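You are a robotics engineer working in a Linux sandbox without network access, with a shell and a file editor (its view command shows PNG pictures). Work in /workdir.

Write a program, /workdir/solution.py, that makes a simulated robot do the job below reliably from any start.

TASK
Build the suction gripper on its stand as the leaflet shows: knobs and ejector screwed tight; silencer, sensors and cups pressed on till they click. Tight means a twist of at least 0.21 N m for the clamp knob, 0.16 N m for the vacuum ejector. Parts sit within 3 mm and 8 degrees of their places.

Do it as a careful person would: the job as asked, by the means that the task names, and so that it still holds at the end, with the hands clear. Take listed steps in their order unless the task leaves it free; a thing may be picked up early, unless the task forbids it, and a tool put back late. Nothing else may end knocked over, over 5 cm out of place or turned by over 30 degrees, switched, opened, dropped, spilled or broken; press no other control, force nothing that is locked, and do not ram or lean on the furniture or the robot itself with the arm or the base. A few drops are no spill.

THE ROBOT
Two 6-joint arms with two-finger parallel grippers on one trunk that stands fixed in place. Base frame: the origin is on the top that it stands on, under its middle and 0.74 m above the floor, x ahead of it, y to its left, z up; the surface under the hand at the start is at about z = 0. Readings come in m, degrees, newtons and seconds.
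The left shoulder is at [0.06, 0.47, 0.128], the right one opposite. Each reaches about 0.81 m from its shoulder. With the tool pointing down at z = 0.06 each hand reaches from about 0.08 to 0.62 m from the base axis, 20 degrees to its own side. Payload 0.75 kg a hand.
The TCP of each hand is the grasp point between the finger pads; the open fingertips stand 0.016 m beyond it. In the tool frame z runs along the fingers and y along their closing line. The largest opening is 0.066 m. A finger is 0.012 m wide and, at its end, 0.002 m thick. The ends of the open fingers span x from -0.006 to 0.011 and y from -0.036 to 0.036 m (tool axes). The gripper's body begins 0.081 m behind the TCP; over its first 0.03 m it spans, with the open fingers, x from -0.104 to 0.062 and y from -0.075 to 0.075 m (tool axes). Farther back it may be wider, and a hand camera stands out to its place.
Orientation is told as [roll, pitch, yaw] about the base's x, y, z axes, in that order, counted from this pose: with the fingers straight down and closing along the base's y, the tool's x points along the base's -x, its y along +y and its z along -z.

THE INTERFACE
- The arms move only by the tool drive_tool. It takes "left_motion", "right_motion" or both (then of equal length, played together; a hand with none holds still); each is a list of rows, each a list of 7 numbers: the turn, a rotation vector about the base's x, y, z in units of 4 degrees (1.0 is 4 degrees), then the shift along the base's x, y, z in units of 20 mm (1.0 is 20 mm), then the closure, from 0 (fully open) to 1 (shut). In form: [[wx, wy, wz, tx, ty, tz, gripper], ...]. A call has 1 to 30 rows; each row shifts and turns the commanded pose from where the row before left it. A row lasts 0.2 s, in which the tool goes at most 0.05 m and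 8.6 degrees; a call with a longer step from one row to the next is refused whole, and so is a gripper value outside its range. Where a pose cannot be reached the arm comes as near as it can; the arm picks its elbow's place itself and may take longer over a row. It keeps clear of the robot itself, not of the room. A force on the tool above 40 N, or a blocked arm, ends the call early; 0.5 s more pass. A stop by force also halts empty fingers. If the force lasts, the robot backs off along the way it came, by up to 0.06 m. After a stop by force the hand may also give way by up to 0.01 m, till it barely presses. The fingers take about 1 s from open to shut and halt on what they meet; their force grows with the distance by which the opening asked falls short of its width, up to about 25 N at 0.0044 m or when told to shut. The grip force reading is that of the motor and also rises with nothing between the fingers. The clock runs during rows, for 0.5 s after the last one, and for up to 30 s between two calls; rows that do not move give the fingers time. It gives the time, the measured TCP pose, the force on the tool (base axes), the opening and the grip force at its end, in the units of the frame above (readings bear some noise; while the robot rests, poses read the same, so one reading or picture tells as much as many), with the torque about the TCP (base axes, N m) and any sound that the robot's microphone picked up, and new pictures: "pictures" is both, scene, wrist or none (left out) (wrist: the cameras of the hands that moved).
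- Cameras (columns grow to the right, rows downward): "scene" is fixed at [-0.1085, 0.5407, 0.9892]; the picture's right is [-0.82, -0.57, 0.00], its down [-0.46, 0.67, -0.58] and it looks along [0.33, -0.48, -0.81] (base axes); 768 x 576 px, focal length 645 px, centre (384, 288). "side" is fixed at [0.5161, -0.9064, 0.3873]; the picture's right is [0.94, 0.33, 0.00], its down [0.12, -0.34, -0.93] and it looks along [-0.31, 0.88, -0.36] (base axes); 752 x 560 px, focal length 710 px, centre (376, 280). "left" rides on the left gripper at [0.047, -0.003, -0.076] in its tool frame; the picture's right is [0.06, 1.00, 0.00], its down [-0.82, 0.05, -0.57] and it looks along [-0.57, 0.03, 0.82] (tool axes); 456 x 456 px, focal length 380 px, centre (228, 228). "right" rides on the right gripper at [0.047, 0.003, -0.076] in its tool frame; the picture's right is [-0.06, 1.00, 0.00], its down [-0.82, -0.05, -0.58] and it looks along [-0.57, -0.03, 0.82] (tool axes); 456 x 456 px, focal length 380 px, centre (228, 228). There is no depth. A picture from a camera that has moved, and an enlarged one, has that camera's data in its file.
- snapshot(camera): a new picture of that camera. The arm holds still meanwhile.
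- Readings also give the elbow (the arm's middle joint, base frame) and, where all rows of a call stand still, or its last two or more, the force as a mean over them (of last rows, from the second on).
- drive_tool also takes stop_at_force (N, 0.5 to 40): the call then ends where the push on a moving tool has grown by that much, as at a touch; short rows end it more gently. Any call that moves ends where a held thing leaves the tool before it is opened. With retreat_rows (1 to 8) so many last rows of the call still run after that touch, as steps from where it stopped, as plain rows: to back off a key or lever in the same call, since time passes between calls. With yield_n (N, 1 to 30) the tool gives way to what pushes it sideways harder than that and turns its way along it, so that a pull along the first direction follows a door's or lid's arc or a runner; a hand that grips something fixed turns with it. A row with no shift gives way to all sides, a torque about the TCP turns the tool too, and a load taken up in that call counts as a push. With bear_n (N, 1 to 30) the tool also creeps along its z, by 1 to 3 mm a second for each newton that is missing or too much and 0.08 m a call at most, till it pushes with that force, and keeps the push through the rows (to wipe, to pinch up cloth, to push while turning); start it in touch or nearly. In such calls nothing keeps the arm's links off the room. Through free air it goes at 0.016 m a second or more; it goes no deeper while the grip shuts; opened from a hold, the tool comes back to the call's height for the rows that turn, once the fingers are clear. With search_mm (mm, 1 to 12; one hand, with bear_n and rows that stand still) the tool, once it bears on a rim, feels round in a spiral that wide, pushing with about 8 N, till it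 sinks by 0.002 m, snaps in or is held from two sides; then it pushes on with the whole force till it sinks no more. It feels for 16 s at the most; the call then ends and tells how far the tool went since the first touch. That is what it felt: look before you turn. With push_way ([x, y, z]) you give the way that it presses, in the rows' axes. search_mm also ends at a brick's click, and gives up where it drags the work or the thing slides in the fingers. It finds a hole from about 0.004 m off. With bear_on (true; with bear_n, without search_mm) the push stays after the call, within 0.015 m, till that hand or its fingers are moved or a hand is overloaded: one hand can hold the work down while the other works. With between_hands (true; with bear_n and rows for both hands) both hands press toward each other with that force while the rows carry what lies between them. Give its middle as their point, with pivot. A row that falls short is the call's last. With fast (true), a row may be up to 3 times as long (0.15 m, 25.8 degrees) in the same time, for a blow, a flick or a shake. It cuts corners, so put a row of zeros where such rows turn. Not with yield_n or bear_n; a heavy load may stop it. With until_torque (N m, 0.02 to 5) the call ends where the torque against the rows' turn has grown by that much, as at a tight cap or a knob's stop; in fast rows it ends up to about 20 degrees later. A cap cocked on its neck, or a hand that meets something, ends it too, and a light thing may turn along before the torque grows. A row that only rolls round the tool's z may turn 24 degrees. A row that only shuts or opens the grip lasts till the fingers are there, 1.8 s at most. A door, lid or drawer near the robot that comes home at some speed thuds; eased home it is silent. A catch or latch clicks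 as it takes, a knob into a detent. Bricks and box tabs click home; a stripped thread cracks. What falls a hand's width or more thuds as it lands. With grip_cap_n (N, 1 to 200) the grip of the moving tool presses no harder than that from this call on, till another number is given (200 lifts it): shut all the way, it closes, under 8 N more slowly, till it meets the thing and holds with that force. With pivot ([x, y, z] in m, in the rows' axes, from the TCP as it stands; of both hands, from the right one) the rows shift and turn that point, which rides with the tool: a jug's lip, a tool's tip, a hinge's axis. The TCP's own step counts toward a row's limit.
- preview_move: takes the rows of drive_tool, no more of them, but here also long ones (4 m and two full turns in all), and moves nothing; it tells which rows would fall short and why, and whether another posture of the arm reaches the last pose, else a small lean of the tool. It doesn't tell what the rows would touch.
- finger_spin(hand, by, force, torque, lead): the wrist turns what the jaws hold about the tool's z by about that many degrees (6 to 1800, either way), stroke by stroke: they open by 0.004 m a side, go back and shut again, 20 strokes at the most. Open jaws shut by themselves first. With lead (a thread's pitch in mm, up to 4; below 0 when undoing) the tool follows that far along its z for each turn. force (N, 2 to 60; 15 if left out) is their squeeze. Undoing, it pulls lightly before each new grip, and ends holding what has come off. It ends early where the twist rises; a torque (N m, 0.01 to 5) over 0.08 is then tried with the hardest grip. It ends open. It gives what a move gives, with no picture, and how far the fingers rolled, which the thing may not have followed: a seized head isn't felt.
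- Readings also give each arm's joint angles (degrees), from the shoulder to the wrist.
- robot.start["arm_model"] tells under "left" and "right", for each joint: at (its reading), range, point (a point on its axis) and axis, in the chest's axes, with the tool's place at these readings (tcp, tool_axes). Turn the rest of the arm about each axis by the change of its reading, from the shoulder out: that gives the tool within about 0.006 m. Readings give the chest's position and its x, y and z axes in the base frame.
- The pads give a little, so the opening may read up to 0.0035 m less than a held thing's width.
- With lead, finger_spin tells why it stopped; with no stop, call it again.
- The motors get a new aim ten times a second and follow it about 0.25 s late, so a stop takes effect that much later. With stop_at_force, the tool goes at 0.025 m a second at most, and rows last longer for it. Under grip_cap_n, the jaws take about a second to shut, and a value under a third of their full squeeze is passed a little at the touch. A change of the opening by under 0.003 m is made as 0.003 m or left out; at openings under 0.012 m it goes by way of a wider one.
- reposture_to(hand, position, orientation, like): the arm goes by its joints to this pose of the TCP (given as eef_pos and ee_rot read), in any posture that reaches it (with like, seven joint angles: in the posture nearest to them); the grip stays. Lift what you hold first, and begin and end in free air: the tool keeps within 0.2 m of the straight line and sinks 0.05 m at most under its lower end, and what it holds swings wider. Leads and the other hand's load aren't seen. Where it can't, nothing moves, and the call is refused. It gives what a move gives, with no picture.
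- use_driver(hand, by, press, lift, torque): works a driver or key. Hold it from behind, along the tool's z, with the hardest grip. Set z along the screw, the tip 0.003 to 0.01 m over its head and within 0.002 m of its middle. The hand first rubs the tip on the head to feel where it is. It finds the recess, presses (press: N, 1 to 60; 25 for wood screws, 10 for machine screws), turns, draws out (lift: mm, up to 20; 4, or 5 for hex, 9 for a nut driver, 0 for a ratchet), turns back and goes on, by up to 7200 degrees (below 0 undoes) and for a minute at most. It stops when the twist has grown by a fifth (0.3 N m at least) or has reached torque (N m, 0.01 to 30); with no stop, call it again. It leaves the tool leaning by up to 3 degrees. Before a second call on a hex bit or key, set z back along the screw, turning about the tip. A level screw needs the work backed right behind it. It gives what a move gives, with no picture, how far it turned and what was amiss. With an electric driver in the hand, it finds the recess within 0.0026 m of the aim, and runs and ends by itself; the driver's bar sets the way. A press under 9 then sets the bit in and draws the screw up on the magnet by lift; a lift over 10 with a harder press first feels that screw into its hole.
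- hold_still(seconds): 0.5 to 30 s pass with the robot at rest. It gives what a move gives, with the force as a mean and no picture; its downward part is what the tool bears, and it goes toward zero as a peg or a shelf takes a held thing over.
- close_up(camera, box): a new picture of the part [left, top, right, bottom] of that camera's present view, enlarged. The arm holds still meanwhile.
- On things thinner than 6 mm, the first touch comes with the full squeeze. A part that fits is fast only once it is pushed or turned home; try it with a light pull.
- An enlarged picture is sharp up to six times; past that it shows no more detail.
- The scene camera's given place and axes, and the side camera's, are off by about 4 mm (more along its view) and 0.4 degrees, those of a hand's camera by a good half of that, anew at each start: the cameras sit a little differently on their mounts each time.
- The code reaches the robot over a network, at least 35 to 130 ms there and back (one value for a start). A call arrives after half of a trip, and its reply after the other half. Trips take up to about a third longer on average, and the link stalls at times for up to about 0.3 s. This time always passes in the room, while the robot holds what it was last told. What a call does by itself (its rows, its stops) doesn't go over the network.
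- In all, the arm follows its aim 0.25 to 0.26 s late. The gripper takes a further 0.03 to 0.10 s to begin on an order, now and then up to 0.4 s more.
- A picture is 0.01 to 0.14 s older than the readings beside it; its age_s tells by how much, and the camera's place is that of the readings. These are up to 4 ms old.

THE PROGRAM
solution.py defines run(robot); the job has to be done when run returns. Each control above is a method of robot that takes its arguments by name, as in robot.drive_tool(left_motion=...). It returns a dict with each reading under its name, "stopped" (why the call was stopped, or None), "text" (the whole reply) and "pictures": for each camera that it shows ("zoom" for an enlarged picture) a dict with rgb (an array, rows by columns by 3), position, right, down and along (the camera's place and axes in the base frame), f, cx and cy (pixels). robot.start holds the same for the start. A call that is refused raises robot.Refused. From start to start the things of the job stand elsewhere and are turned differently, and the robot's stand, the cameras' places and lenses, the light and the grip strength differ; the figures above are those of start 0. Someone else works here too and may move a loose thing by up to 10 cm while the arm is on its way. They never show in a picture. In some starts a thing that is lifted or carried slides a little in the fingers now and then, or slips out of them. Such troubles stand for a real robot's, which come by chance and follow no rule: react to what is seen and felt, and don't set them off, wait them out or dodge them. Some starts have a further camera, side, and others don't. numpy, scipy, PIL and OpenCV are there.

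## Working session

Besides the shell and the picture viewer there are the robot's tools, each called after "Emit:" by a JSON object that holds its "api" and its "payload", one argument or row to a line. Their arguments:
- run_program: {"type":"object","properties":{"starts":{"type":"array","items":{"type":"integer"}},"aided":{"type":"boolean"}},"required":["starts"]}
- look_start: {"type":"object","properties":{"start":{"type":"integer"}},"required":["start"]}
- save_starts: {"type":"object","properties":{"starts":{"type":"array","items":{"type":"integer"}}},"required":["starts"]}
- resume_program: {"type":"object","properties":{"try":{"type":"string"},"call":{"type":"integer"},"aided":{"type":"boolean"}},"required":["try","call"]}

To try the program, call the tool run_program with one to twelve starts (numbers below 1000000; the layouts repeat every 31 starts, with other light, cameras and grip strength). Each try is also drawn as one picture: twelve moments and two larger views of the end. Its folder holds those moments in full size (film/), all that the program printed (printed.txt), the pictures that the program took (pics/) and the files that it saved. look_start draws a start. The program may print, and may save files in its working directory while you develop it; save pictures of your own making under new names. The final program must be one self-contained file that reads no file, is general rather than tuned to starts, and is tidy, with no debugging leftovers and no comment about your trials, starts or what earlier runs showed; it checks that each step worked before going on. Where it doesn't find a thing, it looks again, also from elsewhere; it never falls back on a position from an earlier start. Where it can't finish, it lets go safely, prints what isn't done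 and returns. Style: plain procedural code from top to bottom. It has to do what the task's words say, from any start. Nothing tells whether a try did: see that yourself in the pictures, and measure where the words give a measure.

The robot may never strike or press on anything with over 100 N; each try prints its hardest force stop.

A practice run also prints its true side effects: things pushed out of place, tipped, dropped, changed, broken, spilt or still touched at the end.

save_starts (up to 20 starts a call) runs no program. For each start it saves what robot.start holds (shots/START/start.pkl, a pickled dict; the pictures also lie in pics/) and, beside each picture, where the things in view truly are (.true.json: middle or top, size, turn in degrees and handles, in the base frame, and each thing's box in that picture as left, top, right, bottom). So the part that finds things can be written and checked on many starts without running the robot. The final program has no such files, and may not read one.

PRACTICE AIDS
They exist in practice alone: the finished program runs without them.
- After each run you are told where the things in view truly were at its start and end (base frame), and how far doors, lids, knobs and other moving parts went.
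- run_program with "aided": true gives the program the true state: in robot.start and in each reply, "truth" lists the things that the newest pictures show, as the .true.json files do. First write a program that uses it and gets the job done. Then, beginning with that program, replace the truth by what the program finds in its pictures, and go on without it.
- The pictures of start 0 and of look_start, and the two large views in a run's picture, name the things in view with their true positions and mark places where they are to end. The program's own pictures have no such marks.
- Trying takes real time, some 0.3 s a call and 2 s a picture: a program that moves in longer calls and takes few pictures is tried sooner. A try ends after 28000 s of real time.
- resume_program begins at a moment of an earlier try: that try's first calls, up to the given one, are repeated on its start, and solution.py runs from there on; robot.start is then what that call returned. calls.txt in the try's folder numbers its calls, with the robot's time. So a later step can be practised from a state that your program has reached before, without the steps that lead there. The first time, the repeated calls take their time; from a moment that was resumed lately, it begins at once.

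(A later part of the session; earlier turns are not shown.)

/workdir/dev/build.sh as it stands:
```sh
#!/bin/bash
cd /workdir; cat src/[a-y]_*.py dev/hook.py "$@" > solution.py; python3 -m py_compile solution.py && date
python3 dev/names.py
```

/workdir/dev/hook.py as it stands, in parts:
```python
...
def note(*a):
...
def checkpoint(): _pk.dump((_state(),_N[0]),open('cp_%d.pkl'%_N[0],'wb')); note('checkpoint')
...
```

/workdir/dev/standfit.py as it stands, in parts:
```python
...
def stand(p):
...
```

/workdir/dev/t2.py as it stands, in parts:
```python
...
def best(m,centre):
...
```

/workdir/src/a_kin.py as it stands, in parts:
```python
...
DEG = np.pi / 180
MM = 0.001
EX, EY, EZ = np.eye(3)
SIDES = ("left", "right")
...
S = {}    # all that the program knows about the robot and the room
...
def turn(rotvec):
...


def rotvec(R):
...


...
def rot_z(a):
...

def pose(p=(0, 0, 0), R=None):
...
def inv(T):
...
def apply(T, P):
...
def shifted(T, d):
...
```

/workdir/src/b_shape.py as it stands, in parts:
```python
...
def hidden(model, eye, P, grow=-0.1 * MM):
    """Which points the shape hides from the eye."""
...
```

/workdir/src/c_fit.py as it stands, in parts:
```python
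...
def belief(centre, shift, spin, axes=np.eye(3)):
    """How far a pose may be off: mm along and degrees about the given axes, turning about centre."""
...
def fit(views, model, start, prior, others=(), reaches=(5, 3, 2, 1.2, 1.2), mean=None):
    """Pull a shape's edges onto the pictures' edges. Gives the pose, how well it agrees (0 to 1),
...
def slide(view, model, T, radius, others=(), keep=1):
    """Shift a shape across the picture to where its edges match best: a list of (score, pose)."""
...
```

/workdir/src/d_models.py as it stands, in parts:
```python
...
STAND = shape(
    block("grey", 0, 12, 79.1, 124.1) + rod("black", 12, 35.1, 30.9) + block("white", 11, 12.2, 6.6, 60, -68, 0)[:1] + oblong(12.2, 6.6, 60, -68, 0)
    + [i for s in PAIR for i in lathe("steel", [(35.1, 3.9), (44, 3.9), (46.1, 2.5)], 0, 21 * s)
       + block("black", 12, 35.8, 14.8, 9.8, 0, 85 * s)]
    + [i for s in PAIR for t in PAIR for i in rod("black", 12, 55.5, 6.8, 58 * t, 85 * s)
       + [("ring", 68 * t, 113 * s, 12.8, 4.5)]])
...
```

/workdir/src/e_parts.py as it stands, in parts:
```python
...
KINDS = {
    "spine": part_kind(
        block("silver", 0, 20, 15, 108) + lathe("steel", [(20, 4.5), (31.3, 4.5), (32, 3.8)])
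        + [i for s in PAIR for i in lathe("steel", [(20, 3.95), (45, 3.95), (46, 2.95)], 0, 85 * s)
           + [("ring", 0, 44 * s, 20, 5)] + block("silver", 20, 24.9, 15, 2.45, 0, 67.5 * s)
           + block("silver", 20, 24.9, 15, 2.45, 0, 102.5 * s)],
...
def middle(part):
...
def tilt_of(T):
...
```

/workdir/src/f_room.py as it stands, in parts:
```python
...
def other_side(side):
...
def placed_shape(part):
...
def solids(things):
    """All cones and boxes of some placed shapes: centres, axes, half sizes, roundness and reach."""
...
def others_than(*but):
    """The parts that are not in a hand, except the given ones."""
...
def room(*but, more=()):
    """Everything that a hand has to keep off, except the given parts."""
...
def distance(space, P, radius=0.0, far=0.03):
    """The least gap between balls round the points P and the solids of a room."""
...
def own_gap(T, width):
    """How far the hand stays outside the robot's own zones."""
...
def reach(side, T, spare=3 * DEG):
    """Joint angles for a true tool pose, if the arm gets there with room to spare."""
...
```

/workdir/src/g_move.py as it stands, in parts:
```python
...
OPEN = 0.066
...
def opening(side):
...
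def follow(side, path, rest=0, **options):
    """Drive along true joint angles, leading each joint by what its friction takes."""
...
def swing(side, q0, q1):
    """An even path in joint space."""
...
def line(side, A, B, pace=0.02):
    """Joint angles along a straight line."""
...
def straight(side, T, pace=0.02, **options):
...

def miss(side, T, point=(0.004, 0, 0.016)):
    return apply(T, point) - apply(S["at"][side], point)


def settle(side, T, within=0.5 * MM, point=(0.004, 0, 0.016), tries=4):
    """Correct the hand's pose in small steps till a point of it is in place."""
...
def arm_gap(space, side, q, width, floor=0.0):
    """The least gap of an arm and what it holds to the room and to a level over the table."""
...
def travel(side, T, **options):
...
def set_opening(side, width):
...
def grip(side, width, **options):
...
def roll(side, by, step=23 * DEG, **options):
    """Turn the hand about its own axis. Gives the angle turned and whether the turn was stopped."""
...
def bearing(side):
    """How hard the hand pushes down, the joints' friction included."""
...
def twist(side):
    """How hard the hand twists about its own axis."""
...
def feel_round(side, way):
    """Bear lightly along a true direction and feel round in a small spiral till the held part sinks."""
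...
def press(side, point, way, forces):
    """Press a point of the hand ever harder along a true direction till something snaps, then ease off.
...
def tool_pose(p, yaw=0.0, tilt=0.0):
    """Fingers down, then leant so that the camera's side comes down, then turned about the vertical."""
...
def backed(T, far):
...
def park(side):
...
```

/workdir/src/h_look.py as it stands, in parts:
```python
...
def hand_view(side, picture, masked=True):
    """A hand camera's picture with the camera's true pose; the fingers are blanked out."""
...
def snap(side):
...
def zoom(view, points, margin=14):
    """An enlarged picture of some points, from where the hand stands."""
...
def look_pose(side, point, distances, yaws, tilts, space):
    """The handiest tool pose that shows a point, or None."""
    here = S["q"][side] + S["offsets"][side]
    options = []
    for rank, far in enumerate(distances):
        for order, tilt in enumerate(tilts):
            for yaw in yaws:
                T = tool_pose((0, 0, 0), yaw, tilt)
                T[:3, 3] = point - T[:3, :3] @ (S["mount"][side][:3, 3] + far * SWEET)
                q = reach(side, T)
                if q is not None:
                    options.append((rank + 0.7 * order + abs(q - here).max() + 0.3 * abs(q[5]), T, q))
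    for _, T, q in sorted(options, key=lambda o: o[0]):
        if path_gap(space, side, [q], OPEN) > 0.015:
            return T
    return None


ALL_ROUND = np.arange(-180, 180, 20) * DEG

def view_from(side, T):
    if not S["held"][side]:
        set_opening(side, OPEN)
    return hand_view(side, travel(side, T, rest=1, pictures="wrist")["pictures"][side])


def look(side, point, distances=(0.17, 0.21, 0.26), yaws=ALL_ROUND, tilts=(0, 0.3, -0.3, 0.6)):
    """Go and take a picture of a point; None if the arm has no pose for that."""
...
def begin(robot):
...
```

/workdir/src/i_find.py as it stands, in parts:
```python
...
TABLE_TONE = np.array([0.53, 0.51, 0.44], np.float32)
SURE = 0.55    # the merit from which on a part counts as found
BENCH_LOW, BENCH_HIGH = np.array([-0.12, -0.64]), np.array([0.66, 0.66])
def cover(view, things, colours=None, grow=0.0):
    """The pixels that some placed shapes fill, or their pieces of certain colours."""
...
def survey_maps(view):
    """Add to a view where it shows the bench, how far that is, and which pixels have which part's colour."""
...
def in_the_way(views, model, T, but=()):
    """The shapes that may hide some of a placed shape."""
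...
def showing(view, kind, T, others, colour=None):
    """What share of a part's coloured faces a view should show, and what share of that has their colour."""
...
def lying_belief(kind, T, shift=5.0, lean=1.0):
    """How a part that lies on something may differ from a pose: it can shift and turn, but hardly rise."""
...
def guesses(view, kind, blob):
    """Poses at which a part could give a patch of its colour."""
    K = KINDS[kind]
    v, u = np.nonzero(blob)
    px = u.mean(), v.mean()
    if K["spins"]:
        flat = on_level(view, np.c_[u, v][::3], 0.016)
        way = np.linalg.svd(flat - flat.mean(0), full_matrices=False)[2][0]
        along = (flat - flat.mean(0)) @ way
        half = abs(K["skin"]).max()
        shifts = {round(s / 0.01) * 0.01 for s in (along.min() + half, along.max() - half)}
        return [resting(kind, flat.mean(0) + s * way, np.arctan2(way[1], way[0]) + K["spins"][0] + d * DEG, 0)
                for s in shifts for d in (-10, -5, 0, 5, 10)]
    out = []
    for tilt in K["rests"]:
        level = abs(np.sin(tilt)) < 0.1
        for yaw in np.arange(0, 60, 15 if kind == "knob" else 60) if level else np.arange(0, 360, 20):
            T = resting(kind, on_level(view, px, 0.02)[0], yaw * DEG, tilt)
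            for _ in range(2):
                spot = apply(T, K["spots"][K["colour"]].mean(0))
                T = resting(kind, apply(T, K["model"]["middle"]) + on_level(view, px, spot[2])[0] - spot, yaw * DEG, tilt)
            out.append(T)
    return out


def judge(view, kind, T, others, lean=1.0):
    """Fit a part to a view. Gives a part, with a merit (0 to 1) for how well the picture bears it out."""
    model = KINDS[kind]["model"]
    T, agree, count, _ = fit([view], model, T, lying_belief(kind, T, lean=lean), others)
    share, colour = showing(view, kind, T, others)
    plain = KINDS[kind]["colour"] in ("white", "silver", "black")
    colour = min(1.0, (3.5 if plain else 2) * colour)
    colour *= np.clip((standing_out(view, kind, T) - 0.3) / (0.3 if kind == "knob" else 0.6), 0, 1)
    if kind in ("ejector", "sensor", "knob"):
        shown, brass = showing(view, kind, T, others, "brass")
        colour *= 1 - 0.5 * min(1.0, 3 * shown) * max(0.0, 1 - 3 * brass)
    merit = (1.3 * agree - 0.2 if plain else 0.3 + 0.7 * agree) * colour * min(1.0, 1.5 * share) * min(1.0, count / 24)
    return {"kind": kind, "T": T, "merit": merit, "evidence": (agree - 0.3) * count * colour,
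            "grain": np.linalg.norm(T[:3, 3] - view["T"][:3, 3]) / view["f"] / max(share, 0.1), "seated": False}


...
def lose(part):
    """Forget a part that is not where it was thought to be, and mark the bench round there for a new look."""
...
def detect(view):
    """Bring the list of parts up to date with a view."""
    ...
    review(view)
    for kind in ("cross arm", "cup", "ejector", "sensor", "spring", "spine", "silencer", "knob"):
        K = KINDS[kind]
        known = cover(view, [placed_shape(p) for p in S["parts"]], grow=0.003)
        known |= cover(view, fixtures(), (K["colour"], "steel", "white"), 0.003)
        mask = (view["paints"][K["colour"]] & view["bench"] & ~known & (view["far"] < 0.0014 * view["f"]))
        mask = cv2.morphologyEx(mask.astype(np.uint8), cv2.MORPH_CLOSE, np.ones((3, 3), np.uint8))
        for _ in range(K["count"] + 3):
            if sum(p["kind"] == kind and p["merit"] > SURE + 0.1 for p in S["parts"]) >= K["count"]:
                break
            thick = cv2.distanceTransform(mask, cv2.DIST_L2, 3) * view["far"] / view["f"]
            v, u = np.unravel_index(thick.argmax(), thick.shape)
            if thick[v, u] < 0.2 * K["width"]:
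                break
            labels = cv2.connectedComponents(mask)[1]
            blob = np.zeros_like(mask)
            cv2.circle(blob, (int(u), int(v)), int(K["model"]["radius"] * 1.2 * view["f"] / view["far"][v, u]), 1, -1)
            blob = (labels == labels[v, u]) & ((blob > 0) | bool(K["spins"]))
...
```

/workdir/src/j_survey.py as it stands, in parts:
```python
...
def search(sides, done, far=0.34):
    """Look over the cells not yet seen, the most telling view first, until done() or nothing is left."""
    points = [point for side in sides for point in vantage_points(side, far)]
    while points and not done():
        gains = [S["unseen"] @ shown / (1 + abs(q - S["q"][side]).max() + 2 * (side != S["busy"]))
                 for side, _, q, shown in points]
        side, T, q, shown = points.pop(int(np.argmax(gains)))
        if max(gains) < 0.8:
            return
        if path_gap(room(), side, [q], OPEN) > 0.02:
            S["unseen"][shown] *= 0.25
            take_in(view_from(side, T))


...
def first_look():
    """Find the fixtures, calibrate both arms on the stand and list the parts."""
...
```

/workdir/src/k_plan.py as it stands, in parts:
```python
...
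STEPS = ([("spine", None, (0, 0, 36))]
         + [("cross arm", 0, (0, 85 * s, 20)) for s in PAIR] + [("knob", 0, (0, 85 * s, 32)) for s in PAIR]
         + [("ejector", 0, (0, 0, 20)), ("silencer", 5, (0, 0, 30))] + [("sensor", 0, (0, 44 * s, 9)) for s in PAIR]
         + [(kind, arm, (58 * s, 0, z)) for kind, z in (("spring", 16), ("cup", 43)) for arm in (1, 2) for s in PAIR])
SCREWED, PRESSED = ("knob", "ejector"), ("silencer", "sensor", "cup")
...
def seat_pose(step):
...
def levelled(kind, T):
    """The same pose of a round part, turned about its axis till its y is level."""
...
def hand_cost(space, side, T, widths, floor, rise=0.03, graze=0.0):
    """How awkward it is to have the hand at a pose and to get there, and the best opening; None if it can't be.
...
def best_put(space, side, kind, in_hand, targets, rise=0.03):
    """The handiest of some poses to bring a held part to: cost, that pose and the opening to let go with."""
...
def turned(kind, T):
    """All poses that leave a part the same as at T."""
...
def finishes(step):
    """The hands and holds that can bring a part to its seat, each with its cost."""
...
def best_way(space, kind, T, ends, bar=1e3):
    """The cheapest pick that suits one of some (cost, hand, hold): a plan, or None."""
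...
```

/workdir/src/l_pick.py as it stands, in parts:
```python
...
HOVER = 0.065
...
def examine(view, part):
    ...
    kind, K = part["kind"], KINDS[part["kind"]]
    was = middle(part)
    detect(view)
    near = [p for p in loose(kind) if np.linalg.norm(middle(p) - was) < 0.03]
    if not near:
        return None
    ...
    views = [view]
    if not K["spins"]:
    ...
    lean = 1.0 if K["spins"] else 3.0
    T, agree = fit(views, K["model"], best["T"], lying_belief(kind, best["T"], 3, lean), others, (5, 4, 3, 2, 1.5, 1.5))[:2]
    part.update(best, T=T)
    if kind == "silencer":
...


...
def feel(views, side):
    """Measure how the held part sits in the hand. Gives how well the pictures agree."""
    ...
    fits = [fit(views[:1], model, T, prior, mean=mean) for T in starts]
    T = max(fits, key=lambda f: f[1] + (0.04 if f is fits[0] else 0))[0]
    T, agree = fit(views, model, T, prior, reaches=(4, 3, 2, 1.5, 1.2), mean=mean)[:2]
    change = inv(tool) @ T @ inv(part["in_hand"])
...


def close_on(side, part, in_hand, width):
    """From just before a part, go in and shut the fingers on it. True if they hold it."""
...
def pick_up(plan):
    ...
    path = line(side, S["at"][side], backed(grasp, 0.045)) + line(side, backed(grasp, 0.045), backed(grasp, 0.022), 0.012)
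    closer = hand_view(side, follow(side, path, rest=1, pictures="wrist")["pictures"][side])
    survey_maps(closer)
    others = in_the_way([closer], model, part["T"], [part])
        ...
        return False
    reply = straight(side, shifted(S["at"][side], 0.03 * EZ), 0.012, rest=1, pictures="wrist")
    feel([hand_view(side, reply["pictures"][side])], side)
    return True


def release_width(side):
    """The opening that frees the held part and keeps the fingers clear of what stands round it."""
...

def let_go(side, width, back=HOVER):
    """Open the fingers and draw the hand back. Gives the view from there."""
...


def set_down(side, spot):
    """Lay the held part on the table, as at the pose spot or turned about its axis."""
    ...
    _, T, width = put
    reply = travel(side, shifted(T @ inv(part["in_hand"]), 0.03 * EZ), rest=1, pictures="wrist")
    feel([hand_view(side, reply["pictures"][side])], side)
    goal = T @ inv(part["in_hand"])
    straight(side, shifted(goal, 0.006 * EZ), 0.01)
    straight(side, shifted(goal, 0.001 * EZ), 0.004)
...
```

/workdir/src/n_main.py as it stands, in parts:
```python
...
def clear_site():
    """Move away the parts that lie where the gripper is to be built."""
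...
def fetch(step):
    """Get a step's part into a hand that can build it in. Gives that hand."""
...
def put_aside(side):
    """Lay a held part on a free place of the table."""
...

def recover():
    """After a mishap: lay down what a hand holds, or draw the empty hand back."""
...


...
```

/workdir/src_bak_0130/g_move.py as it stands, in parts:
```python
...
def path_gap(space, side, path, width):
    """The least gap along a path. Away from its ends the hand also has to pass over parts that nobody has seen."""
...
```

```bash
cd /workdir && python3 - <<'E'
def sub(path,old,new,n=1):
    s=open(path).read(); assert s.count(old)>=1,(path,old); open(path,'w').write(s.replace(old,new,n))
sub('src/h_look.py','path_gap(space, side, [q], OPEN)','arm_gap(space, side, q, OPEN)')
sub('src/j_survey.py','path_gap(room(), side, [q], OPEN)','arm_gap(room(), side, q, OPEN)')
sub('src/h_look.py','''def view_from(side, T):
    if not S["held"][side]:
        set_opening(side, OPEN)
    return hand_view(side, travel(side, T, rest=1, pictures="wrist")["pictures"][side])
''','''def view_after(side, path):
    return hand_view(side, follow(side, path, rest=1, pictures="wrist")["pictures"][side])


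def view_from(side, T):
    if not S["held"][side]:
        set_opening(side, OPEN)
    return hand_view(side, travel(side, T, rest=1, pictures="wrist")["pictures"][side])
''')
sub('src/g_move.py','''def miss(side, T,''','''def way_up(side, height):
    """A path that raises the hand: straight up, or by the shoulder where the arm cannot do that."""
    goal, q = shifted(S["at"][side], height * EZ), S["q"][side] + S["offsets"][side]
    if reach(side, goal, 0) is not None and reach(side, S["at"][side], 0) is not None:
        return line(side, S["at"][side], goal, 0.012)
    return swing(side, q, q - [0, height / 0.5, 0, 0, 0, 0])


def miss(side, T,''')
sub('src/i_find.py','''        K = KINDS[kind]
        known = cover(''','''        K = KINDS[kind]
        most = K["count"] + (K["colour"] not in PLAIN)    # a part that was moved is known twice for a while
        known = cover(''')
sub('src/i_find.py','''for p in S["parts"]) >= K["count"]:
                break''','''for p in S["parts"]) >= most:
                break''')
sub('src/i_find.py','''    plain = KINDS[kind]["colour"] in ("white", "silver", "black")''','''    plain = KINDS[kind]["colour"] in PLAIN''')
sub('src/i_find.py','''SURE = 0.55''','''PLAIN = ("white", "silver", "black")    # colours that other things have too
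SURE = 0.55''')
p='src/l_pick.py'
sub(p,'''    was = middle(part)
    detect(view)''','''    before, was = part["T"], middle(part)
    detect(view)''')
sub(p,'''    T, agree = fit(views, K["model"], best["T"], lying_belief(kind, best["T"], 3, lean), others, (5, 4, 3, 2, 1.5, 1.5))[:2]
    part.update(best, T=T)''','''    as_before = shifted(before, middle(best) - was)
    fits = [fit(views, K["model"], T, lying_belief(kind, T, 3, lean), others, (5, 4, 3, 2, 1.5, 1.5))
            for T in (best["T"], as_before)]
    T, agree = fits[1 if fits[1][1] > fits[0][1] + 0.05 else 0][:2]
    part.update(best, T=T)''')
sub(p,'''    T = max(fits, key=lambda f: f[1] + (0.04 if f is fits[0] else 0))[0]
''','''    ends = KINDS[part["kind"]]["skin"][::20]
    T = max(fits, key=lambda f: f[1] - 14 * np.linalg.norm(apply(f[0], ends) - apply(mean, ends), axis=1).mean())[0]
''')
sub(p,'''    closer = hand_view(side, follow(side, path, rest=1, pictures="wrist")["pictures"][side])
''','''    closer = view_after(side, path)
''')
sub(p,'''    reply = straight(side, shifted(S["at"][side], 0.03 * EZ), 0.012, rest=1, pictures="wrist")
    feel([hand_view(side, reply["pictures"][side])], side)
    return True''','''    feel([view_after(side, way_up(side, 0.03))], side)
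    return True''')
s=open(p).read(); a=s.index('def let_go('); b=s.index('def set_down(')
s=s[:a]+'''def draw_back(side):
    """Draw the empty hand back along its axis, or upward where it has no room for that. Gives the view from there."""
    here = S["at"][side]
    near = backed(here, 0.025)
    for end in (backed(here, HOVER), backed(here, 0.05), shifted(near, 0.03 * EZ)):
        if reach(side, end, 0) is not None and own_gap(end, opening(side)) > -0.004:
            try:
                return view_after(side, line(side, here, near, 0.01) + line(side, near, end))
            except RuntimeError:
                break
    return view_after(side, way_up(side, 0.05))


def let_go(side, width):
    grip(side, width)
    S["held"][side] = None
    return draw_back(side)


'''+s[b:]
open(p,'w').write(s)
sub(p,'''    reply = travel(side, shifted(T @ inv(part["in_hand"]), 0.03 * EZ), rest=1, pictures="wrist")
    feel([hand_view(side, reply["pictures"][side])], side)
    goal = T @ inv(part["in_hand"])
''','''    view = view_from(side, shifted(T @ inv(part["in_hand"]), 0.03 * EZ))
    feel([view], side)
    detect(view)
    goal = T @ inv(part["in_hand"])
    if distance(solids([placed_shape(p) for p in others_than()]), apply(T, KINDS[kind]["skin"])) < 0.004:
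        raise RuntimeError("something lies where the %s was to be set down" % kind)
''')
E
cat > src/m_seat.py <<'E'

# ---------------------------------------------------------------- putting parts on their seats

PITCH = {"knob": 1.15 * MM, "ejector": 1.35 * MM}
TIGHT = {"knob": 0.21, "ejector": 0.16}
# To what height over its place a held part is lowered, and from what height on it counts as down (mm).
SINK = {"spine": (0, 2.5), "cross arm": (1, 4.5), "knob": (5, 10), "ejector": (4, 8.5), "silencer": (0, 3.5),
        "sensor": (0, 4), "spring": (1.5, 24), "cup": (0, 3.5)}


def carrier_of(step):
    """The shape and the pose of what a step's part goes on."""
    carrier = STEPS[step][1]
    if carrier is None:
        return STAND, S["stand"]
    return KINDS[S["built"][carrier]["kind"]]["model"], S["built"][carrier]["T"]


def sight_carrier(views, step):
    """Measure what a step's part goes on. Gives the seat's pose."""
    (model, T), seat = carrier_of(step), seat_pose(step)
    things = [thing for thing in in_the_way(views, model, T) if thing[1] is not T]
    prior = belief(seat[:3, 3], (1.5, 1.5, 0.5), (0.3, 0.3, 1.0))
    starts = [T] + [guess for _, guess in slide(views[0], model, T, 10, things)]
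    rough = max((fit(views[:1], model, start, prior, things, mean=T) for start in starts), key=lambda f: f[1])[0]
    found, agree, count, _ = fit(views, model, rough, prior, things, (5, 3, 2, 1.5, 1.5), T)
    note('seat', agree, count, ((found @ inv(T) @ seat)[:3, 3] - seat[:3, 3]) * 1000, rotvec(found @ inv(T)) / DEG)
    if agree < 0.45 or count < 25:
        return seat
    if agree > 0.6 and STEPS[step][1] is not None:
        S["built"][STEPS[step][1]]["T"] = levelled_on_stand(found)
    return found @ inv(T) @ seat


def levelled_on_stand(T):
    """The same pose, but upright like the stand."""
    return pose(T[:3, 3], turn(np.cross(T[:3, 2], EZ)) @ T[:3, :3])


def sight_seat(view, side, step):
    """Measure the held part and its seat in the same pictures. Gives the seat's pose."""
    part, seat = S["held"][side], seat_pose(step)
    K = KINDS[part["kind"]]
    views = [view]
    if not K["spins"]:
        views.append(zoom(view, np.vstack([apply(part["T"], K["skin"]), apply(seat, K["skin"] * [1, 1, 0.4])])))
    feel(views, side)
    return sight_carrier(views, step)


def aligned(kind, seat, T):
    """The pose on a seat that is nearest to a part's pose."""
    local = inv(seat) @ T
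    spin = np.arctan2(local[1, 0] - local[0, 1], local[0, 0] + local[1, 1])
    return seat @ pose(R=rot_z(np.round(spin / np.pi) * np.pi if KINDS[kind]["spins"] else spin))


def over_seat(side, seat, height):
    """The tool's pose that holds its part so high over a seat."""
    part = S["held"][side]
    return shifted(aligned(part["kind"], seat, part["T"]), height * seat[:3, 2]) @ inv(part["in_hand"])


def off_seat(part, seat):
    """How far a part is beside and above a seat."""
    x, y, z = apply(inv(seat), part["T"][:3, 3])
    return np.hypot(x, y), z


def bring_over(side, step):
    """Carry the held part to just over its seat and line it up. Gives the seat's pose."""
    part = S["held"][side]
    kind, entry = part["kind"], KINDS[part["kind"]]["entry"]
    put = best_put(room(), side, kind, part["in_hand"], turned(kind, seat_pose(step)), entry + 0.025)
    if not put:
        raise RuntimeError("the %s does not lie right in the hand" % kind)
    seat = sight_seat(view_from(side, shifted(put[1] @ inv(part["in_hand"]), (entry + 0.025) * EZ)), side, step)
    straight(side, over_seat(side, seat, entry + 0.012), 0.006)
    seat = sight_seat(view_after(side, line(side, S["at"][side], over_seat(side, seat, entry + 0.006), 0.003)), side, step)
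    for height in (0.0035, 0.002, 0.0015, 0.0015):
        straight(side, over_seat(side, seat, entry + height), 0.003)
        beside, above = off_seat(part, seat)
        note('at', height * 1000, apply(inv(seat), part["T"][:3, 3]) * 1000, tilt_of(inv(seat) @ part["T"]) / DEG)
        if beside < 0.7 * MM and above < entry + 0.004:
            break
    return seat


def lower(side, seat):
    """Lower the held part along its seat's axis in short steps, till it is down or something bears it."""
    part = S["held"][side]
    entry, lowest_height = KINDS[part["kind"]]["entry"], SINK[part["kind"]][0] * MM
    first = entry - 0.003
    for height in np.linspace(first, lowest_height, 2 + int((first - lowest_height) / 0.008)):
        beside, above = off_seat(part, seat)
        if above > height:
            down = shifted(S["at"][side], (height - above) * seat[:3, 2])
            straight(side, down if beside < 0.7 * MM else over_seat(side, seat, height), 0.003)
            note('lower', height * 1000, apply(inv(seat), part["T"][:3, 3]) * 1000, np.array(S["reply"][side + "_force"]))
            if bearing(side) > 9 and off_seat(part, seat)[1] > height + 0.0012:
                return


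def slip_on(side, step):
    """Get the held part onto its seat, feeling round if it catches. Gives the seat's pose."""
    part = S["held"][side]
    kind, entry = part["kind"], KINDS[part["kind"]]["entry"]
    down = SINK[kind][1] * MM
    caught = entry - 0.0035 if kind != "spring" else down
    for attempt in range(4):
        part["seated"] = part["seated"] and off_seat(part, seat_pose(step))[1] < caught
        if not part["seated"] and (attempt or step in S["built"]):
            S["built"].pop(step, None)
            follow(side, way_up(side, 0.018))
        seat = sight_seat(snap(side), side, step) if part["seated"] else bring_over(side, step)
        lower(side, seat)
        above = off_seat(part, seat)[1]
        if above > down and kind != "spring" and (attempt or above < caught):
            feel_round(side, -seat[:3, 2])
        seat = sight_seat(snap(side), side, step)
        beside, above = off_seat(part, seat)
        note('seen', beside * 1000, above * 1000, tilt_of(inv(seat) @ part["T"]) / DEG)
        if above < caught and beside < 0.003 and tilt_of(part["T"]) < 15 * DEG:
            part["seated"], S["built"][step] = True, part
            return seat
    follow(side, way_up(side, 0.018))
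    raise RuntimeError("the %s does not go on its seat" % kind)


def screw(side, seat):
    """Turn the held part down its thread, stroke by stroke; the last turn is a slow one. True once it is tight."""
    part = S["held"][side]
    kind, height, snug = part["kind"], off_seat(part, seat)[1], False
    for _ in range(13):
        if not snug:
            by, snug = roll(side, 162 * DEG - S["q"][side][5], until_torque=0.12)
            snug = snug or twist(side) > 0.17
            height = max(height - PITCH[kind] * by / (2 * np.pi), 0)
            note('roll', by / DEG, height * 1000, apply(inv(seat), part["T"][:3, 3]) * 1000, opening(side) * 1000, twist(side))
        grip(side, KINDS[kind]["width"] + 0.014)
        roll(side, -60 * DEG * ((S["q"][side][5] + 162 * DEG) // (60 * DEG)))
        note('back', apply(inv(seat), part["T"][:3, 3]) * 1000)
        settle(side, over_seat(side, seat, height), 1.2 * MM, tries=3)
        grip(side, 0)
        if snug:
            by, stopped = roll(side, 30 * DEG, 1.5 * DEG, until_torque=1.4 * TIGHT[kind])
            note('tighten', by / DEG, stopped, opening(side) * 1000, twist(side))
            if stopped or twist(side) > TIGHT[kind] + 0.04:
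                return True
            snug = twist(side) > 0.12
    return False


def put_on(side, step):
    """Put the held part on its seat, screw it tight if it has a thread, and let go. Gives the view after that."""
    part = S["held"][side]
    snaps = S["snaps"]
    seat = slip_on(side, step)
    part["fast"] = screw(side, seat) if part["kind"] in SCREWED else S["snaps"] > snaps
    return let_go(side, release_width(side))


# ---------------------------------------------------------------- checking and pressing home

def measure(view, step):
    """Fit a built-in part to a view. True if it is seen on its seat, False if it is missing, None if it is hidden."""
    part = S["built"][step]
    kind, K = part["kind"], KINDS[part["kind"]]
    seat = aligned(kind, seat_pose(step), part["T"])
    others = in_the_way([view], K["model"], seat, [part])
    survey_maps(view)
    whole = dict(view, bench=view["free"] > 0)
    if showing(whole, kind, seat, others)[0] < 0.25:
        return None
    reach_of = np.vstack([apply(shifted(seat, rise * EZ), K["skin"]) for rise in (0, K["entry"] / 2)])
    views = [view] if K["spins"] else [view, zoom(view, reach_of, 20)]
    prior = belief(seat[:3, 3], (1.5, 1.5, 6), 1.5 if K["spins"] else 4)
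    fits = []
    for spin in range(0, 60, 10) if kind == "knob" else (0,):
        mean = seat @ pose(R=rot_z(spin * DEG))
        fits += [(fit(views[:1], K["model"], shifted(mean, rise * EZ), prior, others, mean=mean), rise, mean)
                 for rise in np.arange(0, K["entry"] + 0.002, 0.004)[:3 if kind == "knob" else None]]
    (T, *_), _, mean = max(fits, key=lambda f: f[0][1] - 4 * f[1])
    T, agree = fit(views, K["model"], T, prior, others, (5, 3, 2, 1.5, 1.5), mean)[:2]
    colour = showing(whole, kind, T, others)[1]
    note('measure', kind, agree, colour, apply(inv(seat), T[:3, 3]) * 1000, rotvec(inv(seat) @ T) / DEG)
    if agree < (0.3 if colour > 0.5 and K["colour"] not in PLAIN else 0.5) or colour < 0.15 and agree < 0.65:
        return False
    part["T"] = T if not K["spins"] or seat[:3, 0] @ seat_pose(step)[:3, 0] > 0 else T @ pose(R=rot_z(np.pi))
    return True


def is_there(step, view):
    """Whether a built-in part is on its seat, by the given view or by others from round about."""
    part, side = S["built"][step], S["busy"]
    verdicts = [measure(view, step) if view else None]
    for side, quarter in [(s, k) for s in (side, other_side(side)) for k in (0, 2, 1, 3)]:
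        if verdicts[-1] or verdicts.count(False) >= 3 or part["fast"] and view:
            break
        view = look(side, middle(part), (0.17, 0.21), (90 * quarter + np.array([0, 20, -20])) * DEG, (0.3, 0, 0.55))
        verdicts.append(view and measure(view, step))
    return bool(verdicts[-1]) or part["fast"] or False not in verdicts


def sits(step):
    part, seat = S["built"][step], seat_pose(step)
    beside, above = off_seat(part, seat)
    return above < 0.0025 and beside < 0.0035 and tilt_of(part["T"]) < 6 * DEG


def top_of(part):
    return apply(part["T"], KINDS[part["kind"]]["skin"][:, 2].max() * EZ)


def press_pose(part, width):
    """The handiest way to set the fingertips on a part's top: the hand, its pose and the point of it that touches."""
    space, top, options = room(part), top_of(part), []
    for side in SIDES:
        for lean, across in ((0, 3.8), (12, 9), (-12, -1.4), (25, 9), (-25, -1.4), (38, 9), (-38, -1.4)):
            tip = np.array([across * MM, 0, 0.016])
            for yaw in ALL_ROUND:
                T = tool_pose((0, 0, 0), yaw, lean * DEG)
                T[:3, 3] = top - T[:3, :3] @ tip
                found = hand_cost(space, side, T, [width], top[2] - 0.01, HOVER)
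                if found:
                    swing_by = np.linalg.norm(rotvec(T @ inv(S["at"][side]))) if side == S["busy"] else 3
                    options.append((found[0] + abs(lean) / 8 + 0.25 * swing_by, side, T, tip))
    if not options:
        raise RuntimeError("no hand can press on the %s" % part["kind"])
    return min(options, key=lambda o: o[0])[1:]


def press_home(step):
    """Press a part down with the fingertips till it clicks. Gives the view after that."""
    part, snaps = S["built"][step], S["snaps"]
    width = 0.016 if part["kind"] == "cup" else 0.003
    side, T, tip = press_pose(part, width)
    S["trying"] = side, T.copy()
    view = view_from(side, backed(T, 0.05))
    if measure(view, step) is False:
        return view
    T[:3, 3] = top_of(part) - T[:3, :3] @ tip
    grip(side, width)
    straight(side, shifted(T, 0.012 * EZ))
    settle(side, shifted(T, 0.004 * EZ), 0.9 * MM, tip, 3)
    straight(side, shifted(T, -0.001 * EZ), 0.003)
    note('touch', side, round(tilt_of(T @ DOWN4) / DEG), miss(side, T, tip) * 1000, np.array(S["reply"][side + "_force"]))
    press(side, tip, -EZ, range(12, 50, 4))
    part["fast"] = S["snaps"] > snaps
    if not part["fast"]:
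        S["failed"].append(S["trying"])
    follow(side, way_up(side, 0.015))
    set_opening(side, OPEN)
    return view_after(side, line(side, S["at"][side], backed(T, 0.055)))


def take_again(step):
    """Take hold of a part that is on its seat. Gives the hand."""
    part = S["built"][step]
    plan = best_way(room(), part["kind"], part["T"], finishes(step))
    if not plan:
        raise RuntimeError("no hand can take the %s again" % part["kind"])
    side, in_hand = plan["side"], plan["in_hand"]
    before = levelled(part["kind"], part["T"])
    S["trying"] = side, before @ inv(in_hand)
    measure(view_from(side, backed(before @ inv(in_hand), 0.05)), step)
    spin = inv(part["T"]) @ before
    spin = np.arctan2(spin[1, 0] - spin[0, 1], spin[0, 0] + spin[1, 1])
    period = np.pi if KINDS[part["kind"]]["spins"] else np.pi / 3 if part["kind"] == "knob" else 1e-3
    part["T"] = part["T"] @ pose(R=rot_z(np.round(spin / period) * period))
    grip(side, plan["width"])
    if not close_on(side, part, in_hand, plan["width"]):
        raise RuntimeError("the %s could not be taken again" % part["kind"])
    return side
E
cat > /tmp/tail.py <<'E'
def recover():
    """After a mishap: let go of a part that is on its seat, lay any other down, and get the hand clear."""
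    side = S["busy"]
    part = S["held"][side]
    if part and part["seated"]:
        let_go(side, release_width(side))
    elif part:
        follow(side, way_up(side, 0.035))
        put_aside(side)
    elif arm_gap(room(), side, S["q"][side] + S["offsets"][side], opening(side)) < 0.012:
        let_go(side, max(opening(side), 0.02))


def is_done(step):
    part = S["built"][step]
    if part["kind"] in PRESSED:
        return part["fast"]
    return sits(step) and (part["fast"] or part["kind"] not in SCREWED)


def work_on(step, mends):
    """Do the next thing that a step needs. Gives the view of its part after that."""
    if step == 0 and step not in S["built"]:
        clear_site()
    if step not in S["built"]:
        return put_on(fetch(step), step)
    if STEPS[step][0] in PRESSED and (mends % 3 or sits(step)):
        return press_home(step)
    return put_on(take_again(step), step)


def build(step):
    """Do one step of the leaflet and check it, mending what went wrong. True if it is done for sure."""
    kind, mends, troubled = STEPS[step][0], 0, False
    for _ in range(12):
        try:
            if troubled:
                recover()
                view, troubled = None, False
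            else:
                mends += step in S["built"]
                view = work_on(step, mends)
            if step in S["built"] and not is_there(step, view):
                note('GONE')
                lose(S["built"].pop(step))
                mends = 0
            elif step in S["built"] and (is_done(step) or mends >= (5 if kind in PRESSED else 2)):
                return is_done(step)
        except RuntimeError as trouble:
            note('TROUBLE', trouble)
            S["failed"].append(S["trying"])
            troubled = True
        checkpoint()
    raise RuntimeError("the %s could not be built in" % kind)
E
python3 - <<'E'
s=open('/workdir/src/n_main.py').read()
s=s[:s.index('def recover():')]+open('/tmp/tail.py').read()
open('/workdir/src/n_main.py','w').write(s)
s=open('/workdir/src/m_seat.py').read()
s=s.replace("round(tilt_of(T @ DOWN4) / DEG)","180 - round(tilt_of(T) / DEG)")
open('/workdir/src/m_seat.py','w').write(s)
E
cat > dev/full.py <<'E'
ONLY=None
def run(robot):
  try:
    begin(robot)
    first_look()
    for p in S['parts']: note('part',p['kind'],middle(p)*1000,tilt_of(p['T'])/DEG,p['merit'])
    go(ONLY or range(len(STEPS)))
  except Exception: note(_tb.format_exc()); checkpoint()
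E
cat >> dev/hook.py <<'E'
def go(steps):
    import resource
    bad=[]
    for step in steps:
        checkpoint(); note('=== STEP',step,STEPS[step][0],'cpu',time.process_time(),'MB',resource.getrusage(0).ru_maxrss//1024)
        try:
            if not build(step): note('UNSURE',step); bad.append((step,'unsure'))
        except RuntimeError:
            note('FAILED',_tb.format_exc()[-300:]); checkpoint(); bad.append((step,'failed'))
            if step<3 or any(S['held'].values()) or len(bad)>2: break
    for side in SIDES: park(side)
    note('END',bad); print('END',bad,'snaps',S['snaps'])
E
sed -i 's/S.setdefault(.aim.,dict(S\[.q.\]))/S.setdefault("snaps",0)/' dev/hook.py; bash dev/build.sh dev/full.py; cat dev/planall.sh dev/plan1.py
```

```text
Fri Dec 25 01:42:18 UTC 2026
#!/bin/bash
cd /workdir
(timeout 570 python3 dev/plan1.py $(seq 0 2 30) > tmp/p0.txt 2>&1 &  timeout 570 python3 dev/plan1.py $(seq 1 2 30) > tmp/p1.txt 2>&1; wait)
cat tmp/p0.txt tmp/p1.txt | sort -n | python3 -c "
import sys,re
for l in sys.stdin:
    print(l[:26].split(' clear')[0], [w for w in re.findall(r'[a-z-]+: ?(?:\S+>\S+ )*(?:FAIL[^:]*|(?:END|SPARE)\S+)',l)], 'max cost',max(map(float,re.findall(r'\((\d+\.\d)\)',l)),default=0))
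"
from det1 import *
import sys,re
STANDS=pickle.load(open('tmp/stands.pkl','rb')) if os.path.exists('tmp/stands.pkl') else {}
def fixtures_by_truth(k,start):
    best=None
    for cam in ('scene','side'):
        if cam not in start['pictures']: continue
        p=start['pictures'][cam]; T=camera_pose(p); th=json.load(open('shots/%d/pics/000_%s.true.json'%(k,cam)))['things']; th=[t for t in th if t.get('box') and 'arm' not in t['name'] and 'spine' not in t['name']]
        P=np.array([t['centre'] for t in th]); U=np.array([[(t['box'][0]+t['box'][2])/2-.5,(t['box'][1]+t['box'][3])/2-.5] for t in th]); v=view_of(p,T)
        from scipy.optimize import least_squares
        r=least_squares(lambda x:np.r_[(project(dict(v,T=nudged(T,T[:3,3],x)),P)[0]-U).ravel(),x[:3]/.005,x[3:]/.007],np.zeros(6),loss='soft_l1',x_scale=.005); v['T']=nudged(T,T[:3,3],r.x)
        for c in ((.29,.0),(.29,.08)):
            f=level_search(v,STAND,c,100)
            if best is None or f[1]>best[1]: best=f
    find_fixtures(); T=best[0]; print(k,'stand',(T[:2,3]*1000).round(),'was',(S['x'][:2]*1000).round(),round(best[1],2),file=sys.stderr)
    S['x'][:3]=T[0,3],T[1,3],rotvec(T)[2]
def setup(k):
    start=pickle.load(open('shots/%d/start.pkl'%k,'rb'))
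    class R: pass
    r=R(); r.start=start; r.snapshot=lambda camera:dict(pictures=start['pictures'],stopped=None)
    S.clear(); begin(r); S['built']={}
    if k not in STANDS:
        fixtures_by_truth(k,start); STANDS[k]=(S['x'].copy(),S['leaflet']); pickle.dump(STANDS,open('tmp/stands.pkl','wb'))
    S['x'],S['leaflet']=STANDS[k]; S.update(calibrated(S['x']))
    S['at']={s:tool_pose(SHOULDER[s]+[0.27,0,0.14]) for s in SIDES}
    for t in truth_of(k):
        kind=NAMES[t['name']]; tilt=t['tilt']*DEG if t['tilt']>10 else 0
        yaw=(t['yaw']+(180 if t['tilt']>10 else 0)+(0 if kind!='spring' else 90))*DEG
        if kind=='cross arm' and t['size'][0]<t['size'][1] or kind=='spine' and t['size'][0]>t['size'][1]: yaw=(t['yaw']+90)*DEG
        S['parts'].append(dict(kind=kind,T=resting(kind,np.array(t['centre']),yaw,tilt),merit=1,seated=False))
    rng=np.random.default_rng(k)
    while True:
        p=np.r_[rng.uniform(.08,.5),rng.uniform(-.48,.1),0]; T=resting('silencer',p,rng.uniform(0,6.3),np.pi/2)
        if distance(room(),apply(T,KINDS['silencer']['skin'])+[0,0,.006])>.005 and distance(solids([placed_shape(q) for q in S['parts']]),apply(T,KINDS['silencer']['skin']))>.015: break
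    S['parts'].append(dict(kind='silencer',T=T,merit=1,seated=False))
def show(p): return '%s%+d/%d%s(%.1f)'%(('END' if p['hold'][3] else 'SPARE' if p['hold'] in KINDS[p['part']['kind']]['spare'] else '')+p['side'][0],round(p['hold'][0]/DEG),p['hold'][2]*1000,'>%d,%d,t%d'%(*(p['spot'][:2,3]*100),tilt_of(p['spot'])/DEG) if 'spot' in p else '',p['cost'])
if __name__=='__main__':
  for k in map(int,sys.argv[1:]):
    setup(k); t0=time.time(); out=[]; n=0
    for q in loose():
        if hemmed_in(q):
            p=plan_to_clear(q); out.append('clear-%s:%s'%(q['kind'][:3],show(p) if p else 'FAIL%s'%(((middle(q)-S['stand'][:3,3])*1000).astype(int).tolist(),int(tilt_of(q['T'])/DEG)).__repr__())); n+=1
            if p: q['T']=p['spot']
    for step in range(len(STEPS)):
        out.append(STEPS[step][0][:3]+':')
        for _ in range(4):
            p=plan_for(step)
            if not p: out.append('FAIL%s'%[((middle(q)*1000).astype(int).tolist(),int(tilt_of(q['T'])/DEG)) for q in loose(STEPS[step][0])]); S['built'][step]=dict(kind=STEPS[step][0],T=seat_pose(step),seated=True); S['parts'].append(S['built'][step]); break
            out.append(show(p)); n+=1
            if 'spot' in p: p['part']['T']=p['spot']
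            else: p['part'].update(T=seat_pose(step),seated=True); S['built'][step]=p['part']; break
    print(k,(S['stand'][:2,3]*1000).astype(int),'%d moves %.0fs'%(n,time.time()-t0),' '.join(out),flush=True)
```

```bash
cd /workdir && python3 - <<'E'
def sub(path,old,new,n=1):
    s=open(path).read(); assert s.count(old)>=1,(path,old); open(path,'w').write(s.replace(old,new,n))
sub('src/i_find.py','''/ max(share, 0.1), "seated": False}''','''/ max(share, 0.1),
            "seated": False, "fast": False}''')
p='src/m_seat.py'
sub(p,'''        S["built"][STEPS[step][1]]["T"] = levelled_on_stand(found)
    return found @ inv(T) @ seat


def levelled_on_stand(T):
    """The same pose, but upright like the stand."""
    return pose(T[:3, 3], turn(np.cross(T[:3, 2], EZ)) @ T[:3, :3])
''','''        S["built"][STEPS[step][1]]["T"] = pose((*found[:2, 3], T[2, 3]), rot_z(spin_on(pose(), found)))
    return found @ inv(T) @ seat
''')
sub(p,'''def aligned(kind, seat, T):
    """The pose on a seat that is nearest to a part's pose."""
    local = inv(seat) @ T
    spin = np.arctan2(local[1, 0] - local[0, 1], local[0, 0] + local[1, 1])
''','''def aligned(kind, seat, T):
    """The pose on a seat that is nearest to a part's pose."""
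    spin = spin_on(seat, T)
''')
sub(p,'''def carrier_of(step):''','''def spin_on(seat, T):
    """How far a pose is turned about a seat's axis."""
    local = inv(seat) @ T
    return np.arctan2(local[1, 0] - local[0, 1], local[0, 0] + local[1, 1])


def carrier_of(step):''')
sub(p,'''    spin = inv(part["T"]) @ before
    spin = np.arctan2(spin[1, 0] - spin[0, 1], spin[0, 0] + spin[1, 1])
''','')
sub(p,'np.round(spin / period) * period','np.round(spin_on(part["T"], before) / period) * period')
sub('src/n_main.py','''                return is_done(step)
''','''                done, part, seat = is_done(step), S["built"][step], seat_pose(step)
                part["T"] = seat @ pose(R=rot_z(spin_on(seat, part["T"])))
                return done
''')
E
sed -i 's/^ONLY=.*/ONLY=[0,1,2,7,9,13,8,11,15]/' dev/full.py; bash dev/build.sh dev/full.py; python3 dev/plan1.py 4 24 5 2>&1 | cut -c1-700; free -m
```

```text
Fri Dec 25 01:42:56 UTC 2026
4 [266 107] 22 moves 29s clear-cup:r+0/9>13,-11,t0(4.7) clear-cup:r+0/9>13,-19,t0(4.7) spi: l+0/8(1.2) cro: l+0/6(1.4) cro: l+0/6(1.7) kno: l+0/8(1.2) kno: l+0/8(1.2) eje: l+40/8>45,16,t0(6.3) l+0/11(1.1) sil: r-90/5>41,-19,t90(9.7) r+45/5(2.9) sen: r+60/4(4.3) sen: r-90/4>39,-9,t90(10.1) r-52/4(3.2) spr: l+0/9(1.2) spr: r-35/9(2.3) spr: r-20/9(1.8) spr: r+0/9(1.1) cup: l-15/9(1.5) cup: l-30/9(2.0) cup: r-15/9(1.6) cup: r+0/9(1.2)
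24 [319  60] 21 moves 25s spi: l+0/8(1.7) cro: l+0/6(1.4) cro: l+0/6(1.5) kno: l+0/8(1.2) kno: l+0/8(1.2) eje: r-50/8>15,-1,t0(7.1) l+0/11(1.2) sil: r+45/5(3.3) sen: r+90/4>47,-19,t90(9.8) r+45/4(2.9) sen: r+90/4>13,-5,t90(10.0) r+60/4(3.1) spr: l-35/9(2.2) spr: r-35/9(2.3) spr: r+0/9(1.7) spr: r+52/4(3.0) cup: l+15/9(2.6) cup: r-30/9(2.2) cup: r+0/9(1.3) cup: r-140/4>15,-23,t90(11.5) r+45/9(2.9)
5 [318 -38] 23 moves 27s clear-spr:r+35/5>47,-19,t0(7.7) clear-eje:SPAREr-60/5>11,-15,t0(11.7) clear-sil:l-60/5>43,14,t0(8.0) spi: l+0/8(1.5) cro: l+0/6(1.5) cro: r+30/4(2.4) kno: l+0/8(1.1) kno: r-25/6>19,-5,t0(6.2) r+0/8(1.2) eje: r+0/11(1.1) sil: l-20/8(1.7) sen: r+90/4>45,-23,t90(9.8) r+45/4(2.9) sen: r+90/4>21,-23,t90(10.2) r+45/4(2.9) spr: r-20/9(1.6) spr: r+0/9(1.3) spr: r+0/9(1.1) spr: r+0/9(1.2) cup: r+15/9(1.8) cup: r-15/9(1.6) cup: r+0/9(1.1) cup: r+15/9(1.6)
               total        used        free      shared  buff/cache   available
Mem:            3984         298        3681          13         234        3685
Swap:              0           0           0
```

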